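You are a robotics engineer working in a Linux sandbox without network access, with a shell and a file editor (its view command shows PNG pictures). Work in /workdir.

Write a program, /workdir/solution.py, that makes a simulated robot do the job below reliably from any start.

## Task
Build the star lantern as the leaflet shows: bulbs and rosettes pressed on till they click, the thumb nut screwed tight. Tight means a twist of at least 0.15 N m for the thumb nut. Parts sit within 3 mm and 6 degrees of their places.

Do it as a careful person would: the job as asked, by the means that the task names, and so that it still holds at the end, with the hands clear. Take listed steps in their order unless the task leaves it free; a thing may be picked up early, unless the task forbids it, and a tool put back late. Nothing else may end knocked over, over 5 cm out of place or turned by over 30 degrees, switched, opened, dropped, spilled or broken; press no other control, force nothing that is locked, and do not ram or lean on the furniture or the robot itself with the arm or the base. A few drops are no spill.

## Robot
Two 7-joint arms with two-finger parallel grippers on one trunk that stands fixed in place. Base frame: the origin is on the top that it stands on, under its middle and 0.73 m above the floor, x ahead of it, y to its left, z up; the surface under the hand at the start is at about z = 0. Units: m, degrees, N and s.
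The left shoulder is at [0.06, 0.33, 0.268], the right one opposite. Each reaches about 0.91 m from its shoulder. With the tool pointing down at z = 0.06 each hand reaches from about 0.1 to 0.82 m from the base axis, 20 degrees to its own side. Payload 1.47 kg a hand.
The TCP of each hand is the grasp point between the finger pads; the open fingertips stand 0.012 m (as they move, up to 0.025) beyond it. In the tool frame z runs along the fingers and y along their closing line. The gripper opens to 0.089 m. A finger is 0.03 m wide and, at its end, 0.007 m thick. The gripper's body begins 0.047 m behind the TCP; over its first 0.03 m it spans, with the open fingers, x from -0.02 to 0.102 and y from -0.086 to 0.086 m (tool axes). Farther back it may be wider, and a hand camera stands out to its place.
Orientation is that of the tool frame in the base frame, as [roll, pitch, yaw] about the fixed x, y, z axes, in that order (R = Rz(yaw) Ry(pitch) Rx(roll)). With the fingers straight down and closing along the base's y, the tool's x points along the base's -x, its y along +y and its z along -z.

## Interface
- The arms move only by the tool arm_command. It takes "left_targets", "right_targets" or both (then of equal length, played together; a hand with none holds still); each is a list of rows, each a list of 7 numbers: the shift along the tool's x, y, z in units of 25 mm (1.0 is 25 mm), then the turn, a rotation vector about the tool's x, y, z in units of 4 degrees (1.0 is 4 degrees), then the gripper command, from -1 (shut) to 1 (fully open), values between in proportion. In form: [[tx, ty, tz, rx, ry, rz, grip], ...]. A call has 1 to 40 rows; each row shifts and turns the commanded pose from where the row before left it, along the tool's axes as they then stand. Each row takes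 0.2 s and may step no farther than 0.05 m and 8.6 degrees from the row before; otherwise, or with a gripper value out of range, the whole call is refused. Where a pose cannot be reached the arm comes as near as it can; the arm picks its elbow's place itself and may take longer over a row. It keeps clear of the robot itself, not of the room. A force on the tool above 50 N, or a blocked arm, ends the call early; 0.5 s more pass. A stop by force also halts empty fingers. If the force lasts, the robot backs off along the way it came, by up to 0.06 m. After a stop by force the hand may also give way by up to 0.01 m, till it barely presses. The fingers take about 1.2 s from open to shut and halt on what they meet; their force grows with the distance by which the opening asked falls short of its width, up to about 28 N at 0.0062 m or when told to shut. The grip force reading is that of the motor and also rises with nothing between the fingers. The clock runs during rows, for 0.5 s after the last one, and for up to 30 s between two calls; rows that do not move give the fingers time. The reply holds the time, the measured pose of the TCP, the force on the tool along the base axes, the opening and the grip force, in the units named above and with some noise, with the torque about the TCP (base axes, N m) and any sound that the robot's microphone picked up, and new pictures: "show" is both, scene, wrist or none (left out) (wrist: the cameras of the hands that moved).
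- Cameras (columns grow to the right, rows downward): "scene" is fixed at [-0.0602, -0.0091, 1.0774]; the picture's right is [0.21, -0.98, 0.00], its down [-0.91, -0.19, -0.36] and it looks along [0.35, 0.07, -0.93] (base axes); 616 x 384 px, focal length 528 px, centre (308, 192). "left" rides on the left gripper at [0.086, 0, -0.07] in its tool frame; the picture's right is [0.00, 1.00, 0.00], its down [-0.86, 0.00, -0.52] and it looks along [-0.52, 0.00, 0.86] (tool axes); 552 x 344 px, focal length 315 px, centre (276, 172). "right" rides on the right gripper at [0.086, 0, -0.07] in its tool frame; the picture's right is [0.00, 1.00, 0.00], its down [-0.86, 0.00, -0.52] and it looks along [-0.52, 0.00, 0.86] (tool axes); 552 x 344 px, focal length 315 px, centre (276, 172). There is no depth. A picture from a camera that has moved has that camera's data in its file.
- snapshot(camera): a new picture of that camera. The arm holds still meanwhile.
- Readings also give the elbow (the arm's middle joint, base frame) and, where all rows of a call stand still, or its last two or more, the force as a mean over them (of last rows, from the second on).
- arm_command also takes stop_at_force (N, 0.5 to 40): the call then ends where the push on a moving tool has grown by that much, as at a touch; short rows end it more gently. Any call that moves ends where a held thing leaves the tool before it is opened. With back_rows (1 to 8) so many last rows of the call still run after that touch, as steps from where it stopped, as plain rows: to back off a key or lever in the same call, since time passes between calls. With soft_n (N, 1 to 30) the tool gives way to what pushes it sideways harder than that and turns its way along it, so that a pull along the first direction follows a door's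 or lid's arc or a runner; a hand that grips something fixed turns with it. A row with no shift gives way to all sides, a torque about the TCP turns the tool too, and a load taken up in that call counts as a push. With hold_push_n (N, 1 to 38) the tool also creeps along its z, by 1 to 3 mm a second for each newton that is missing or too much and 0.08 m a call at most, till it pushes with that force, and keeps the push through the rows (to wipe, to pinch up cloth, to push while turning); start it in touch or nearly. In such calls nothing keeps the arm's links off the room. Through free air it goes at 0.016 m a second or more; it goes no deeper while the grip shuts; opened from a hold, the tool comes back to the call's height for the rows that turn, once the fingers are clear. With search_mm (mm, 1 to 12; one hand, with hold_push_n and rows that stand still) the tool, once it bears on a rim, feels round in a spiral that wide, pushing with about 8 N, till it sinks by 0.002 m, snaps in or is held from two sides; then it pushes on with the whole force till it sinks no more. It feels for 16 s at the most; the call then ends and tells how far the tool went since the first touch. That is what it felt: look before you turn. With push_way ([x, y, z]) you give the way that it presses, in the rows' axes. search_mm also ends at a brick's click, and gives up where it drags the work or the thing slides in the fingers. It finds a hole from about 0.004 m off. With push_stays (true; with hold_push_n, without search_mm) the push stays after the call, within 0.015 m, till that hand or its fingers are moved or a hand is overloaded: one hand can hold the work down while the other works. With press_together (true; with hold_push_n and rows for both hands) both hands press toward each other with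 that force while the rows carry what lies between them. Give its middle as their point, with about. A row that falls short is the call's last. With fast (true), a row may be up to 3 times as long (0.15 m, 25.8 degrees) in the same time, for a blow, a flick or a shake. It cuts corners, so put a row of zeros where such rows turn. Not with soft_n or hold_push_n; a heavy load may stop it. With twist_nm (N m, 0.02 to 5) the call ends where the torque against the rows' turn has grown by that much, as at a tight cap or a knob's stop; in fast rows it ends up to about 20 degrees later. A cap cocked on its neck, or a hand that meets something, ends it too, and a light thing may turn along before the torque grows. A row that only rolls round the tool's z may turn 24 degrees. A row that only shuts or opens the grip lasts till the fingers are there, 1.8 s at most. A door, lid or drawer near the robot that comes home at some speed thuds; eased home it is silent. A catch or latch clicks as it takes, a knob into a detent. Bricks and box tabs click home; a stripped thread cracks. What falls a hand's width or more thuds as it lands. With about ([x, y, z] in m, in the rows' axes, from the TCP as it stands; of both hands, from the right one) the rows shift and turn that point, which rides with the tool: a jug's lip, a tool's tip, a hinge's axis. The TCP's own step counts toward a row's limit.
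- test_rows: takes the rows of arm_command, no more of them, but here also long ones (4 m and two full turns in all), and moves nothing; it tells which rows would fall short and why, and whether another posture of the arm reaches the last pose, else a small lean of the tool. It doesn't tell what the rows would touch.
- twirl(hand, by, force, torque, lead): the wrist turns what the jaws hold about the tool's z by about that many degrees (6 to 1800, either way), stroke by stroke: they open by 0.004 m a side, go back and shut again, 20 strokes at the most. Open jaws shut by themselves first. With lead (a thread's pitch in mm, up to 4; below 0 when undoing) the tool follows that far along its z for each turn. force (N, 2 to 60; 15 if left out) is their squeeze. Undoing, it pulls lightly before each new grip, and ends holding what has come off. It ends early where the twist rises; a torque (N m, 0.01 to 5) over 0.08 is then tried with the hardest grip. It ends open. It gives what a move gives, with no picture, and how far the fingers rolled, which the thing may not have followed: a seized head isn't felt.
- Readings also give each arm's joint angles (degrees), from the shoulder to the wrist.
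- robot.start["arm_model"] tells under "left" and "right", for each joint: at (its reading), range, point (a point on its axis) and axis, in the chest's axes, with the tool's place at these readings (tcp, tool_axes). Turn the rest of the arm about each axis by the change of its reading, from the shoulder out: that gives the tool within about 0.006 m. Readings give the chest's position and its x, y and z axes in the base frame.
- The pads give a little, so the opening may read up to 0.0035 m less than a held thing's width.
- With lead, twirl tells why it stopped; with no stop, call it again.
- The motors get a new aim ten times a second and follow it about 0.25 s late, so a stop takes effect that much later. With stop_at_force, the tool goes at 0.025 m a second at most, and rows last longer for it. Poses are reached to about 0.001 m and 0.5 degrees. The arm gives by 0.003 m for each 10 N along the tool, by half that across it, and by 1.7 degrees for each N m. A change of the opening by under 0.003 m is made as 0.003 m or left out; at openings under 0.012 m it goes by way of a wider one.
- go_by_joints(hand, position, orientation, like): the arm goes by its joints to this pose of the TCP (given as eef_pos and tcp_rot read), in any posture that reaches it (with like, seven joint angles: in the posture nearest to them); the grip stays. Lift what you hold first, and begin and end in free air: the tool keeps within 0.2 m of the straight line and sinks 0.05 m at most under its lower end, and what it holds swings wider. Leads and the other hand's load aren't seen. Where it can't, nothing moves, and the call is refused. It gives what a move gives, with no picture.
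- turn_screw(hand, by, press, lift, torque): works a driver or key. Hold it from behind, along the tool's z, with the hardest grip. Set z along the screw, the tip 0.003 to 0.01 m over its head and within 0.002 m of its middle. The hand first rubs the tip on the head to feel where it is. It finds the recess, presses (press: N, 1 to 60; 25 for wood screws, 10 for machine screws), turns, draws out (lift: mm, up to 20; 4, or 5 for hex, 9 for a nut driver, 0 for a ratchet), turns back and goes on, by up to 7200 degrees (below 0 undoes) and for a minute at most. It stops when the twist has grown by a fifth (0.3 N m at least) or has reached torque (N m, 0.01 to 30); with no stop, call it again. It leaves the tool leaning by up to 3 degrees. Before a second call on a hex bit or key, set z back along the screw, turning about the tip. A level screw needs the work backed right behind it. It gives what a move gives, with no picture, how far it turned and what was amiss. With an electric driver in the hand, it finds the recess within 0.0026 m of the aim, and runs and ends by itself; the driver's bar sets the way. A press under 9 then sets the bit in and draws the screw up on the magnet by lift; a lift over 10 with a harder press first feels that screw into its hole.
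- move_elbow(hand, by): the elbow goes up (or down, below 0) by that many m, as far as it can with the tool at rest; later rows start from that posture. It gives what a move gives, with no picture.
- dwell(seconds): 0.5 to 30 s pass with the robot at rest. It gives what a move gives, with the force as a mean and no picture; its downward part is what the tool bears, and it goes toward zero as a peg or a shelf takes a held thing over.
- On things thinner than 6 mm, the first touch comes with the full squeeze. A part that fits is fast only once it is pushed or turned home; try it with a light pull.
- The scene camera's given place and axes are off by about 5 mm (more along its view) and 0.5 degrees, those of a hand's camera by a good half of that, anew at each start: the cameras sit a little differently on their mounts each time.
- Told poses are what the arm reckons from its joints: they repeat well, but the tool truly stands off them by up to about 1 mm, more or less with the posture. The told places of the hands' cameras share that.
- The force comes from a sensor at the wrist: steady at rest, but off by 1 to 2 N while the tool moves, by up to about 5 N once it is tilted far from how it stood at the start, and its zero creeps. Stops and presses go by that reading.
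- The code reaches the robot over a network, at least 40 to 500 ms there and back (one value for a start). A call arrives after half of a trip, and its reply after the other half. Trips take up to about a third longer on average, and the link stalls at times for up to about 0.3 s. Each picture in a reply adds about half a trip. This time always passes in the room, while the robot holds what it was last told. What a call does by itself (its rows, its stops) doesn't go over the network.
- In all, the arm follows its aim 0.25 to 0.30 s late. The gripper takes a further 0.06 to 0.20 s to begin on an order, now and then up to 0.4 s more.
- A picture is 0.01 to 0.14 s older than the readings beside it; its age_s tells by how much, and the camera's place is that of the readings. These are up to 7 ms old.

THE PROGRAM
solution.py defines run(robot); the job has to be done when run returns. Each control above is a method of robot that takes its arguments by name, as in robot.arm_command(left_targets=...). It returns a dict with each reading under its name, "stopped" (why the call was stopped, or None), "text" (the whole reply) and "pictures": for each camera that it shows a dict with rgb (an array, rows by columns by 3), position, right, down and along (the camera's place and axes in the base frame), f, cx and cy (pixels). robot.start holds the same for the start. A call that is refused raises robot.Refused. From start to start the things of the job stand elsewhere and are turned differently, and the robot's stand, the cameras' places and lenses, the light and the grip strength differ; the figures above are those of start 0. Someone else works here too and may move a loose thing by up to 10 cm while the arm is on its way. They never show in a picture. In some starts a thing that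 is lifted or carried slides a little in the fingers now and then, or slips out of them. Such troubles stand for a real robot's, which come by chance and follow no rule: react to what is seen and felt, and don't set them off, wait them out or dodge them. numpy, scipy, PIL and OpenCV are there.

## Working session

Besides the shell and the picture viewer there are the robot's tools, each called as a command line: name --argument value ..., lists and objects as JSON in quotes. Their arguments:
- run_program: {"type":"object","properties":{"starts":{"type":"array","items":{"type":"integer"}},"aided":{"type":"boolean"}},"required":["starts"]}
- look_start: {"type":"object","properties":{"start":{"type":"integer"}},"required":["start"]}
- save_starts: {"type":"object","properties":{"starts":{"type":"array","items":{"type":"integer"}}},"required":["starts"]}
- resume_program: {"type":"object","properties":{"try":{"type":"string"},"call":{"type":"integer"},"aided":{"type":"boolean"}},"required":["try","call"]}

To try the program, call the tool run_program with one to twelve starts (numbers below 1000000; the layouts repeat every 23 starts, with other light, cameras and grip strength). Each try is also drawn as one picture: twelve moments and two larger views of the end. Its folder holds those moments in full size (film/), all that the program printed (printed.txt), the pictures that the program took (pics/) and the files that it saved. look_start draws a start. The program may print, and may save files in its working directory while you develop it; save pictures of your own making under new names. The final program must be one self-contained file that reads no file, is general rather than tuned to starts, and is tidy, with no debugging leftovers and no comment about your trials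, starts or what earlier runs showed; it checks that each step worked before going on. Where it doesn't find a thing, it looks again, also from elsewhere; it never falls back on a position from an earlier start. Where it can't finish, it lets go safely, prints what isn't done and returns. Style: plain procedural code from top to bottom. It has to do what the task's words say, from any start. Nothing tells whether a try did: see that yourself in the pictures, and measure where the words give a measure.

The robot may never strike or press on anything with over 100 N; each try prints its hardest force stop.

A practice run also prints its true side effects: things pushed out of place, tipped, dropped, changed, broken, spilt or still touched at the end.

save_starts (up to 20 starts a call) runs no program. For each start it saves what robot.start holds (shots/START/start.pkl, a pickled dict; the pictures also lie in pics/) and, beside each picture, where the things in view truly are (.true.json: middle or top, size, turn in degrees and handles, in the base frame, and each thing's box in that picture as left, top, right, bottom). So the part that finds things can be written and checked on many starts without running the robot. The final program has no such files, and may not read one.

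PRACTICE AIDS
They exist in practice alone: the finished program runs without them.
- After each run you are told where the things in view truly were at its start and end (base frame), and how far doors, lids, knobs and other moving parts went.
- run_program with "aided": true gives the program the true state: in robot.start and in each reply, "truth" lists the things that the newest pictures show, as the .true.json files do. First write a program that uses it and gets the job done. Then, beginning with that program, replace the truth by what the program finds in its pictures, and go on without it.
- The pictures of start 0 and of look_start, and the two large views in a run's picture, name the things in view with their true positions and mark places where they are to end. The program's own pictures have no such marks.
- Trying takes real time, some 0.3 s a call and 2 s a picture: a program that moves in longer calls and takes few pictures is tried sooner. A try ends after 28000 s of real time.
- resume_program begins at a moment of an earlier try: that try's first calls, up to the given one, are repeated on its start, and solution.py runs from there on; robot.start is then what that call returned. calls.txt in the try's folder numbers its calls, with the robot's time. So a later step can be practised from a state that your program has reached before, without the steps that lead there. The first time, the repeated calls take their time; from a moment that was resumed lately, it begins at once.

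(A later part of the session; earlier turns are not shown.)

```bash
cd /workdir && wc -l src/*.py && cat src/1_head.py src/2_arm.py
```

```text
  145 src/1_head.py
  328 src/2_arm.py
  433 src/3_vision.py
  681 src/4_job.py
   82 src/9_debug.py
 1669 total
"""Builds the star lantern: bulbs, star points, rosettes, centre disc and thumb nut, in that order.

Everything is found with the hand cameras, which are first calibrated on the lantern frame.
Lengths are in metres and angles in degrees. A thing's pose is (x, y, z, yaw, pitch, roll) of its foot.
"""
import cv2
import numpy as np
from scipy.optimize import least_squares, minimize
from scipy.spatial import ConvexHull
from scipy.spatial.transform import Rotation as Rot

# ---------------------------------------------------------------- what is known beforehand

SIDE = {'left': 1, 'right': -1}
OTHER = {'left': 'right', 'right': 'left'}
UP = np.array([0., 0, 1])
FULL_OPENING = 0.0888
CAMERA_AT = np.array([0.086, 0, -0.07])
FINGER_WIDTH = 0.03
TRAVEL_HEIGHT = 0.14
TAKING_PLAY, LEAVING_PLAY = 0.011, 0.007  # how much wider than a part the jaws open

FRAME_RADIUS, PLATE_TOP, STUD_TOP, STUD_WIDTH = 0.115, 0.006, 0.058, 0.01
FIRM_HEADING = 19  # the frame's turn against the table at which it bears a press on any seat without skidding
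LEAFLET_WIDTH, LEAFLET_DEPTH, LEAFLET_HEIGHT, LEAFLET_LEAN = 0.42, 0.193, 0.265, 0.153
SOCKET_LENGTH, BULB_LENGTH, FIN_LENGTH = 0.009, 0.018, 0.024
THREAD_PITCH = 0.0013
TWIST_AIMED_AT, TWIST_ACCEPTED = 0.28, 0.2  # N m, both well over the 0.15 that counts as tight

# For each kind of part, in the leaflet's order:
#   profile  (radius, height) pairs of a round part       width   what the jaws close on
#   hold     the fingertips' height over its foot         seat    (radius, bearing, height) on the frame
#   entry    how far over its seat it may first touch     engaged how near its seat it comes once it has found it
#   body     the height up to which it has its colour     clicks  whether it has to be pressed home
KINDS = {
    'bulb': dict(
        count=5, colour='dull green', clicks=True, width=0.014, hold=0.003, seat=(0.048, 0, 0.011), entry=0.006, engaged=0.0038,
        body=SOCKET_LENGTH, profile=[(0.007, 0), (0.007, SOCKET_LENGTH), (0.0066, 0.0132), (0.0051, 0.0157), (0.0025, 0.0178)]),
    'star point': dict(
        count=5, colour='red', clicks=False, width=0.012, hold=0.028, seat=(0.052, 0, 0.006), entry=0.027, engaged=0.0022,
        body=0.0266, corners=[(-0.038, 0.0095), (-0.0146, 0.0263), (0.0542, 0.0001)], top=0.039),
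    'rosette': dict(
        count=5, colour='green', clicks=True, width=0.036, hold=0.003, seat=(0.088, 36, 0.006), entry=0.008, engaged=0.004,
        body=0.012, profile=[(0.0182, 0), (0.019, 0.0111), (0.004, 0.012), (0.004, 0.017)]),
    'centre disc': dict(
        count=1, colour='gold', clicks=False, width=0.054, hold=0.003, seat=(0, 0, 0.0335), entry=0.025, engaged=0.0028,
        body=0.012, profile=[(0.027, 0), (0.027, 0.0107), (0.025, 0.012)]),
    'thumb nut': dict(
        count=1, colour='gold', clicks=False, width=0.026, hold=0.006, seat=(0, 0, 0.0455), entry=0.013, engaged=0.01,
        body=0.023, profile=[(0.0136, 0), (0.0134, 0.018), (0.004, 0.023)]),
}

# ---------------------------------------------------------------- what is learnt while working

LINK = {}    # the robot, its newest readings and the sounds heard
ARM = {}     # for each hand: its kinematics, commanded pose, opening and camera correction
SCENE = {}   # the frame, the leaflet, the loose parts, other things, and the seats that are filled


# ---------------------------------------------------------------- geometry

def wrap(angle):
    return (np.asarray(angle) + 180) % 360 - 180


def bearing(vector):
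    return np.degrees(np.arctan2(vector[..., 1], vector[..., 0]))


def toward(angle):
    """Level unit vectors with these bearings."""
    angle = np.radians(angle)
    return np.stack([np.cos(angle), np.sin(angle), 0 * angle], -1)


def apart(a, b):
    return np.linalg.norm(np.subtract(a[:2], b[:2]))


def turned(yaw, pitch=0, roll=0):
    return Rot.from_euler('ZYX', [yaw, pitch, roll], degrees=True).as_matrix()


def pointing(heading, tilt=0):
    """Tool axes with the camera on the side of `heading` and the fingers swung that way by `tilt` from straight down."""
    return turned(heading, -tilt, 180)


def placed(pose, points):
    return np.asarray(points) @ turned(*pose[3:]).T + pose[:3]


def shape(kind):
    """Points whose convex hull is the part's body."""
    spec = KINDS[kind]
    if 'corners' in spec:
        return np.array([(x, s * y, z) for x, y in spec['corners'] for s in (1, -1) for z in (0, spec['body'])])
    return np.vstack([r * toward(np.arange(0, 360, 10)) + z * UP for r, z in spec['profile']])


def pieces(kind):
    """Points whose hulls are the part's coloured body and what stands on that: glass, fin or bead."""
    spec, points = KINDS[kind], shape(kind)
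    if 'corners' in spec:
        return points, np.array([(x * FIN_LENGTH / 2, y * spec['width'] / 2, z)
                                 for x in (1, -1) for y in (1, -1) for z in (spec['body'], spec['top'])])
    return points[points[:, 2] <= spec['body']], points[points[:, 2] >= spec['body']]


def lying(pose):
    return abs(pose[4]) > 45


def seat_pose(kind, number, frame=None):
    radius, angle, height = KINDS[kind]['seat']
    angle += 72 * number
    frame = SCENE['frame'] if frame is None else frame
    return np.array([*placed(frame, radius * toward(angle) + height * UP), frame[3] + angle, 0, 0])


def frame_outline():
    """Points along the edges of the frame's top face, with their outward normals."""
    rim, inner, pad = toward(np.arange(8, 65, 2)), toward(np.r_[7:28:2, 45:66:2]), toward(np.r_[91:182:10, -109:-18:10])
    points = [FRAME_RADIUS * rim, 0.104 * inner, 0.088 * toward(36) + 0.016 * pad]
    normals = [rim, -inner, pad]
    for side in (1, -1):
        corner = 0.0483 * toward(36 * side)
        flank = np.array([0.114, 0, 0]) - corner
        points += [np.linspace(0.058, 0.070, 5)[:, None] * toward(36) + side * 0.006 * toward(126),
                   corner + np.linspace(0.2, 0.75, 14)[:, None] * flank]
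        normals += [[side * toward(126)] * 5, [toward(bearing(flank) + 90 * side)] * 14]
    fifths = [turned(72 * k).T for k in range(5)]
    return (np.vstack([np.vstack(points) @ f for f in fifths]) + PLATE_TOP * UP,
            np.vstack([np.vstack(normals) @ f for f in fifths]))


def ground(points):
    """The height of the table or of the bare frame under these points."""
    local = (points - SCENE['frame'][:3]) @ turned(SCENE['frame'][3])
    radius, angle = np.linalg.norm(local[..., :2], axis=-1), np.abs(wrap(5 * bearing(local))) / 5
    x, y, _ = np.moveaxis(radius[..., None] * toward(angle), -1, 0)
    u, v, _ = np.moveaxis(radius[..., None] * toward(36 - angle), -1, 0)
    to_peg, flank = np.hypot(u - 0.088, v), x + y / 0.379
    plate = (radius < FRAME_RADIUS) & ((radius > 0.104) | (to_peg < 0.016) | (v < 0.006) | (flank < 0.114))
    return np.select([np.hypot(x - 0.048, y) < 0.004, to_peg < 0.004, (flank < 0.096) & (v > 0.004), plate], [0.017, 0.014, 0.011, PLATE_TOP])

# ---------------------------------------------------------------- the arms' kinematics

def tool_pose(hand):
    reply = LINK['reply']
    return np.array(reply[hand + '_eef_pos']), Rot.from_euler('xyz', reply[hand + '_tcp_rot'], degrees=True).as_matrix()


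def load_pose(hand):
    """Where the held part is now, going by where it sat in the fingers when they took it."""
    (p, R), load = tool_pose(hand), ARM[hand]['load']
    axes = R @ load['axes']
    if axes[2, 2] > 0.99:
        return np.r_[p + R @ load['at'], Rot.from_matrix(axes).as_euler('ZYX', degrees=True)]
    return np.r_[p + R @ load['at'], bearing(axes[:, 1]) - 90, np.degrees(np.arctan2(-axes[2, 0], axes[2, 2])), 0]


def joints(hand):
    return np.array(LINK['reply'][hand + '_joint angles'])


def wrist_angle(hand):
    """The last joint's angle, counted about the tool's z."""
    return joints(hand)[6] * np.sign(ARM[hand]['axes'][6] @ ARM[hand]['tool axes'][:, 2])


def tip_length(opening):
    """How far the fingertips stand beyond the TCP; they swing on links as the jaws move."""
    return np.sqrt(0.0547 ** 2 - (opening / 2 - 0.0094) ** 2) - 0.0297


def forward(hand, q):
    """For each row of joint angles: the TCP, the tool's axes, and each joint's point and axis."""
    arm, q = ARM[hand], np.atleast_2d(q)
    R, shift = np.tile(np.eye(3), (len(q), 1, 1)), np.zeros((len(q), 3))
    points, axes = [], []
    for j in range(7):
        points.append(R @ arm['points'][j] + shift)
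        axes.append(R @ arm['axes'][j])
        R = R @ Rot.from_rotvec(np.outer(q[:, j] - arm['at'][j], arm['axes'][j]), degrees=True).as_matrix()
        shift = points[-1] - R @ arm['points'][j]
    return R @ arm['tcp'] + shift, R @ arm['tool axes'], np.stack(points, 1), np.stack(axes, 1)


def postures(hand, p, R, seed=None):
    """Elbow-up joint angles for many tool poses at once, and which of the poses they reach."""
    arm = ARM[hand]
    low, high = arm['range'][:, 0] + 5, arm['range'][:, 1] - 5
    if seed is None:
        seed = np.tile([0., 10, 0, 115, 0, 55, 0], (len(p), 1))
        seed[:, 0] = arm['axes'][0, 2] * bearing(p - 0.2 * R[:, :, 2] - arm['points'][0])
        _, start, _, axes = forward(hand, seed)
        seed[:, 6] = axes[:, 6, 2] * wrap(bearing(R[:, :, 1]) - bearing(start[:, :, 1]))
    q = seed
    for i in range(50):
        q = np.clip(q, low, high)
        tcp, tool, points, axes = forward(hand, q)
        miss = np.hstack([p - tcp, 0.25 * Rot.from_matrix(R @ tool.transpose(0, 2, 1)).as_rotvec()])
        J = np.concatenate([np.cross(axes, tcp[:, None] - points), 0.25 * axes], 2)
        pull = np.radians(np.clip(q, low + 10, high - 10) - q * [1, 1, 1.3, 1, 1, 1, 1]) * (0.3 if i < 35 else 0)
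        rest = miss - np.einsum('nji,nj->ni', J, pull)
        step = pull + (J @ np.linalg.solve(J.transpose(0, 2, 1) @ J + 2e-4 * np.eye(6), rest[..., None]))[..., 0]
        q = q + np.degrees(step / np.maximum(1, np.abs(step).max(1, keepdims=True) / 0.3))
    return np.clip(q, low, high), np.linalg.norm(miss, axis=1) < 5e-4


def body_balls(hand, q, opening, load=None):
    """Balls that fill the arm from the shoulder to the fingertips: their centres for each posture, and their radii."""
    tcp, tool, points, axes = forward(hand, q)
    shoulder, elbow, wrist = points[:, 1], points[:, 3], points[:, 5]
    _, out2, upper, out4, fore, out6, _ = -SIDE[hand] * axes.transpose(1, 0, 2)
    balls = [(shoulder, 0.06), (shoulder - 0.07 * UP, 0.055), (shoulder + 0.075 * out2, 0.06),
             (shoulder + 0.075 * out2 + 0.07 * upper, 0.05), (shoulder + 0.03 * out2 + 0.13 * upper, 0.06),
             (shoulder + 0.2 * upper, 0.05), (elbow, 0.058), (elbow - 0.065 * out4, 0.055),
             (wrist - 0.27 * fore - 0.06 * out4, 0.05), (wrist - 0.22 * fore - 0.02 * out4, 0.052),
             (wrist - 0.16 * fore, 0.046), (wrist - 0.1 * fore + 0.015 * out6, 0.046),
             (wrist - 0.05 * fore + 0.055 * out6, 0.035), (wrist + 0.055 * out6, 0.045), (wrist, 0.048)]
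    half, tip = opening / 2, tip_length(opening)
    finger = [(0, 0.02, -0.1, 0.038), (0, 0.03, -0.068, 0.027), (0, half + 0.025, -0.06, 0.022),
              (0, half + 0.02, tip - 0.064, 0.02)]
    finger += [(x, half + 0.0065, tip - z, 0.009) for x in (-0.009, 0.009) for z in (0.04, 0.025)]
    finger += [(x, half + 0.0035, tip - z, 0.0045) for x in (-0.0115, 0, 0.0115) for z in (0.013, 0.005)]
    hand_balls = [(0, 0, -0.25, 0.048), (0, 0, -0.19, 0.045), (0, 0, -0.135, 0.042), (0.06, 0, -0.1, 0.018), (*CAMERA_AT, 0.026)]
    hand_balls += [(x, side * y, z, r) for x, y, z, r in finger for side in (1, -1)]
    if load:
        length, radius, height = shape(load['kind']).max(0)
        hand_balls += [(*load['at'] + load['axes'] @ [x * (length - radius), 0, height / 2], radius + 0.004) for x in (-0.5, 1)]
    balls += [(tcp + tool @ ball[:3], ball[3]) for ball in hand_balls]
    return np.stack([centre for centre, _ in balls], 1), np.array([radius for _, radius in balls])


def posts_of(kind, pose):
    """Upright cylinders (x, y, radius, top) that cover a part."""
    if kind == 'star point':
        body = [(x, 0.0205 - 0.36 * x, KINDS[kind]['body']) for x in (-0.014, 0.002, 0.016, 0.028, 0.038, 0.046, 0.052)]
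        fin = [(x, 0.006, KINDS[kind]['top']) for x in (-0.007, 0, 0.007)]
        return [(*placed(pose, [x, 0, 0])[:2], radius, pose[2] + top) for x, radius, top in body + fin]
    body = placed(pose, shape(kind))
    centre = (body.max(0) + body.min(0))[:2] / 2
    return [(*centre, np.linalg.norm(body[:, :2] - centre, axis=1).max(), body[:, 2].max())]


def posts(ignore=None):
    """Upright cylinders for everything known to stand on the table."""
    found = [(0, 0, 0.05, 0.11), (-0.07, 0, 0.045, 0.11)]
    for arm in ARM.values():
        found += [(*arm['points'][0, :2], 0.064, 0.012), (*arm['points'][0, :2], 0.055, 0.22)]
    if SCENE['frame'] is not None:
        found.append((*SCENE['frame'][:2], 0.005, STUD_TOP))
    for part in SCENE['loose']:
        found += posts_of(part['kind'], part['pose']) if part is not ignore else []
    for kind, number in SCENE['filled']:
        found += posts_of(kind, seat_pose(kind, number)) if (kind, number) != ignore else []
    return np.array(found + [(*thing, 0.035) for thing in SCENE['others']])


def room_to_robot(hand, balls, other_posture):
    """For each posture, the room between the arm and its own shoulder, the other arm and the camera mast."""
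    centres, radii = balls
    own = np.linalg.norm(centres[:, 12:, None] - centres[:, None, :6], axis=3) - radii[:6] - radii[12:, None] - 0.005
    fixed, sizes = body_balls(OTHER[hand], other_posture, ARM[OTHER[hand]]['opening'])
    mast = np.linspace([0, 0, 0.1], [-0.17, 0, 0.8], 15)
    fixed, sizes = np.vstack([fixed[0], mast]), np.r_[sizes + 0.01, [0.035] * 14, 0.15]
    rest = np.linalg.norm(centres[:, :, None] - fixed, axis=3) - sizes - radii[:, None]
    return np.minimum(own.min((1, 2)), rest.min((1, 2)))


def room_to_bases(hand, q):
    """For each posture, the room between the hand and the arms' bases. The robot reckons it with the jaws wide open."""
    centres, radii = body_balls(hand, q, FULL_OPENING)
    bases = np.array([arm['points'][0, :2] for arm in ARM.values()])
    aside = np.linalg.norm(centres[:, 15:, None, :2] - bases, axis=3).min(2) - 0.053
    return (np.hypot(np.maximum(aside, 0), np.maximum(centres[:, 15:, 2] - 0.2, 0)) - radii[15:]).min(1)


def room_to_things(balls, ignore=None):
    """For each posture, the room between the arm and the table, the things on it and the wall."""
    centres, radii = balls[0][:, 6:], balls[1][6:]
    gaps = [centres[..., 2] + np.where(radii > 0.01, -0.008, 1)]
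    standing = posts(ignore)
    aside = np.linalg.norm(centres[:, :, None, :2] - standing[:, :2], axis=3) - standing[:, 2]
    gaps.append(np.hypot(np.maximum(aside, 0), np.maximum(centres[..., 2:] - standing[:, 3], 0)).min(2))
    if SCENE['leaflet'] is not None:
        axes = turned(SCENE['leaflet'][3])
        behind, across, height = np.moveaxis((centres - SCENE['leaflet'][:3]) @ axes, 2, 0)
        slope = np.arctan2(LEAFLET_HEIGHT, LEAFLET_LEAN)
        before = np.maximum(height * np.cos(slope) - behind * np.sin(slope), height - LEAFLET_HEIGHT)
        gaps.append(np.hypot(np.maximum(before, 0), np.maximum(np.abs(across) - LEAFLET_WIDTH / 2, 0)) - 0.004)
        gaps.append(LEAFLET_LEAN + 0.01 - behind)
        # Beyond the outermost parts the table belongs to other work, which may stand tall.
        spread = ([part['pose'][:2] for part in SCENE['loose']] + SCENE['table'] - SCENE['leaflet'][:2]) @ axes[:2, 1]
        gaps.append(np.maximum(np.minimum(across - min(spread), max(spread) - across) + 0.11, height - 0.29))
        ring = np.linalg.norm(centres[..., :2] - SCENE['frame'][:2], axis=2) - FRAME_RADIUS
        gaps.append(np.hypot(np.maximum(ring, 0), np.maximum(height - 0.02, 0)) + (radii < 0.01))
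    return (np.min(gaps, 0) - radii).min(1)


# ---------------------------------------------------------------- moving

def send(hand, rows, **options):
    """Plays rows of (shift, turn) in the tool's axes, with the hand's present opening."""
    grip = float(np.clip(2 * ARM[hand]['opening'] / FULL_OPENING - 1, -1, 1))
    rows = [(np.asarray(row) / [0.025, 0.025, 0.025, 4, 4, 4]).tolist() + [grip] for row in rows]
    return received(hand, LINK['robot'].arm_command(**{hand + '_targets': rows}, **options))


def received(hand, reply):
    LINK['reply'] = reply
    LINK['clicks'] += any(line.startswith('heard') and ('snap' in line or 'click' in line) for line in reply['text'].split('\n'))
    if reply['stopped'] or np.linalg.norm(tool_pose(hand)[0] - ARM[hand]['aim'][0]) > 0.004 + 0.001 * np.linalg.norm(felt(hand)):
        ARM[hand]['aim'] = tool_pose(hand)
    return reply


def glide(hand, p, R=None, step=0.03, **options):
    """Moves the tool along a straight line. True if it arrives."""
    start, axes = ARM[hand]['aim']
    R = axes if R is None else R
    turn = Rot.from_matrix(axes.T @ R).as_rotvec(degrees=True)
    count = min(int(max(np.linalg.norm(p - start) / step, np.linalg.norm(turn) / 5)) + 1, 40)
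    rows = [np.r_[(p - start) @ axes @ Rot.from_rotvec(turn * i / count, degrees=True).as_matrix(), turn] / count
            for i in range(count)]
    ARM[hand]['aim'] = p, R
    reply = send(hand, rows, **options)
    return not reply['stopped'] and np.linalg.norm(tool_pose(hand)[0] - p) < 0.004


def roll(hand, angle, step, lead=0, **options):
    """Turns the tool about its own axis, advancing by `lead` for each full turn."""
    p, R = ARM[hand]['aim']
    count = int(abs(angle) / step) + 1
    ARM[hand]['aim'] = p + R[:, 2] * lead * angle / 360, R @ turned(angle)
    return send(hand, [np.array([0, 0, lead / 360, 0, 0, 1]) * angle / count] * count, **options)


def rise(hand, height=TRAVEL_HEIGHT):
    p = ARM[hand]['aim'][0]
    return p[2] > height - 0.002 or glide(hand, np.r_[p[:2], height], step=0.015)


def felt(hand):
    return np.array(LINK['reply'][hand + '_contact_force'])


def give(hand):
    """How the tool yields to each newton that it bears down with: outward as well as upward."""
    return 0.00042 * (UP + 0.45 * toward(bearing(ARM[hand]['aim'][0] - ARM[hand]['points'][0])))


def push(hand, force, step=0.003):
    """One move towards bearing down with this force and with none sideways."""
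    now = felt(hand)
    glide(hand, ARM[hand]['aim'][0] + (now[2] - force) * give(hand) + 0.00022 * now * [1, 1, 0], step=step)


def ease_off(hand):
    """Takes all load off the tool."""
    for _ in range(8):
        if abs(felt(hand)[2]) > 2.5 or np.linalg.norm(felt(hand)) > 5:
            push(hand, -np.sign(felt(hand)[2]))
    ARM[hand]['aim'] = tool_pose(hand)


def set_opening(hand, opening):
    """Moves the jaws and returns the width at which they end."""
    if opening != ARM[hand]['opening']:
        ARM[hand]['opening'] = opening
        send(hand, np.zeros((1, 6)))
    return LINK['reply'][hand + '_width']


def swing(hand, q):
    """Goes to a posture by the joints, in free air, and backs off if it is stopped. True if it arrives."""
    (p,), (R,), _, _ = forward(hand, q)
    before = joints(hand)
    orientation = Rot.from_matrix(R).as_euler('xyz', degrees=True)
    try:
        reply = LINK['robot'].go_by_joints(hand=hand, position=p.tolist(), orientation=orientation.tolist(), like=q.tolist())
    except LINK['robot'].Refused:
        return False
    ARM[hand]['aim'] = p, R
    if received(hand, reply)['stopped']:
        back = before - joints(hand)
        (p,), (R,), _, _ = forward(hand, joints(hand) + back * 6 / max(np.abs(back).max(), 6))
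        glide(hand, p, R, step=0.01)
    return not reply['stopped'] and np.linalg.norm(tool_pose(hand)[0] - p) < 0.01


def travel(hand, q):
    """Goes to a posture on a clear way, over raised postures if need be. True if it arrives."""
    now = joints(hand)
    if np.abs(q - now).max() < 10 and np.ptp(forward(hand, [now, q])[0], axis=0).max() < 0.003:
        return True
    first, last = (np.array([end[0], -20, 0, 112, 0, 88, end[6]]) for end in (now, q))
    arches = [[(now + q) / 2 * (1 - lift) + (first + last) / 2 * lift, q] for lift in (0.25, 0.5, 1)]
    raised = np.array([0, -10, 0, 0, 0, 0, 0])
    sidesteps = [[now + step, q] for step in 12 * np.vstack([np.eye(6, 7), -np.eye(6, 7)])]
    for route in ([q], *arches, [last, q], [first, q], [first, last, q], [now + raised, first, last, q + raised, q], *sidesteps):
        way = np.vstack([np.linspace(a, b, 20) for a, b in zip([now] + route, route)])
        balls = body_balls(hand, way, LINK['reply'][hand + '_width'], ARM[hand]['load'])
        room = np.minimum(room_to_things(balls), room_to_robot(hand, balls, joints(OTHER[hand])))
        height = forward(hand, way)[0][:, 2]
        if height.min() > min(TRAVEL_HEIGHT - 0.01, *height[[0, -1]]) - 0.005 and room.min() > min(0.012, *room[[0, -1]]) - 0.002:
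            return all(swing(hand, posture) for posture in route)
    return False


def parking_posture(hand, outward):
    """The arm folded high over its base and turned `outward` from straight ahead."""
    return np.array([ARM[hand]['axes'][0, 2] * SIDE[hand] * outward, -38, 0, 120, 0, 98, 0])


def ranked(plans, ignore=None):
    """The plans that the arms can follow with room to spare, best first.

    A plan has a hand, an opening, a cost, and tool poses that are joined by straight lines.
    """
    usable = []
    for hand, opening in sorted({(plan['hand'], plan['opening']) for plan in plans}):
        mine = [plan for plan in plans if (plan['hand'], plan['opening']) == (hand, opening)]
        path, reached = [], True
        for stage in zip(*[plan['poses'] for plan in mine]):
            q, ok = postures(hand, np.array([p for p, _ in stage]), np.array([R for _, R in stage]), path[-1] if path else None)
            path.append(q)
            reached &= ok & (np.abs(q - path[0]).max(1) < 60)
        path = np.array(path)
        to_limit = np.minimum(path - ARM[hand]['range'][:, 0], ARM[hand]['range'][:, 1] - path).min((0, 2))
        strain = np.maximum(0, 1 - to_limit / 25) + np.maximum(0, 1 - path[..., 5].min(0) / 20)
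        strain += np.abs(path[..., 2]).max(0) / 40 + np.abs(path[0] - joints(hand)).max(1) / 600
        balls = body_balls(hand, path.reshape(-1, 7), opening)
        parkings = [parking_posture(OTHER[hand], outward) for outward in (55, 20, 130)]
        to_bases = room_to_bases(hand, path.reshape(-1, 7))
        strain += 5 * np.maximum(0, 1 - to_bases.reshape(len(path), -1).min(0) / 0.045)
        rooms = [np.minimum(room_to_things(balls, ignore), to_bases)]
        rooms += [room_to_robot(hand, balls, parked) for parked in parkings]
        rooms = np.reshape(rooms, (len(rooms), len(path), -1)).min(1)
        crowding = np.where(rooms > 0, 1.5 * np.maximum(0, 1 - rooms / 0.02) + np.maximum(0, 1 - rooms / 0.004), np.inf)
        bother = crowding[1:] + [[0.1 * i + 0.2 * (np.abs(parked - joints(OTHER[hand])).max() > 5)] for i, parked in enumerate(parkings)]
        cost = strain + crowding[0] + bother.min(0)
        usable += [dict(mine[i], q=path[0, i], parked=parkings[bother[:, i].argmin()], cost=mine[i]['cost'] + cost[i])
                   for i in np.flatnonzero(reached & np.isfinite(cost))]
    return sorted(usable, key=lambda plan: plan['cost'])


def in_reach(hand, poses):
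    """Asks the robot whether straight lines through these poses can be followed."""
    rows, grip = [], 2 * ARM[hand]['opening'] / FULL_OPENING - 1
    for (start, axes), (p, R) in zip([ARM[hand]['aim']] + poses, poses):
        turn = Rot.from_matrix(axes.T @ R).as_rotvec(degrees=True)
        rows.append(np.r_[(p - start) @ axes / 0.025, turn / 4, grip].tolist())
    return 'fall short' not in LINK['robot'].test_rows(**{hand + '_targets': rows})['text']


def begin(plans, ignore=None):
    """Parks the idle arm and takes the other to the first pose of the best plan that works. Returns that plan or None."""
    tried = []
    for plan in ranked(plans, ignore):
        hand = plan['hand']
        if len(tried) > 15 or any(hand == old['hand'] and np.abs(plan['q'] - old['q']).max() < 12 for old in tried):
            continue
        tried.append(plan)
        if ARM[hand]['load'] is None:
            set_opening(hand, plan['opening'])
        parked = travel(OTHER[hand], plan['parked']) or (travel(hand, parking_posture(hand, 0)) and travel(OTHER[hand], plan['parked']))
        if parked and travel(hand, plan['q']) and in_reach(hand, plan['poses']):
            return plan
    return None
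```

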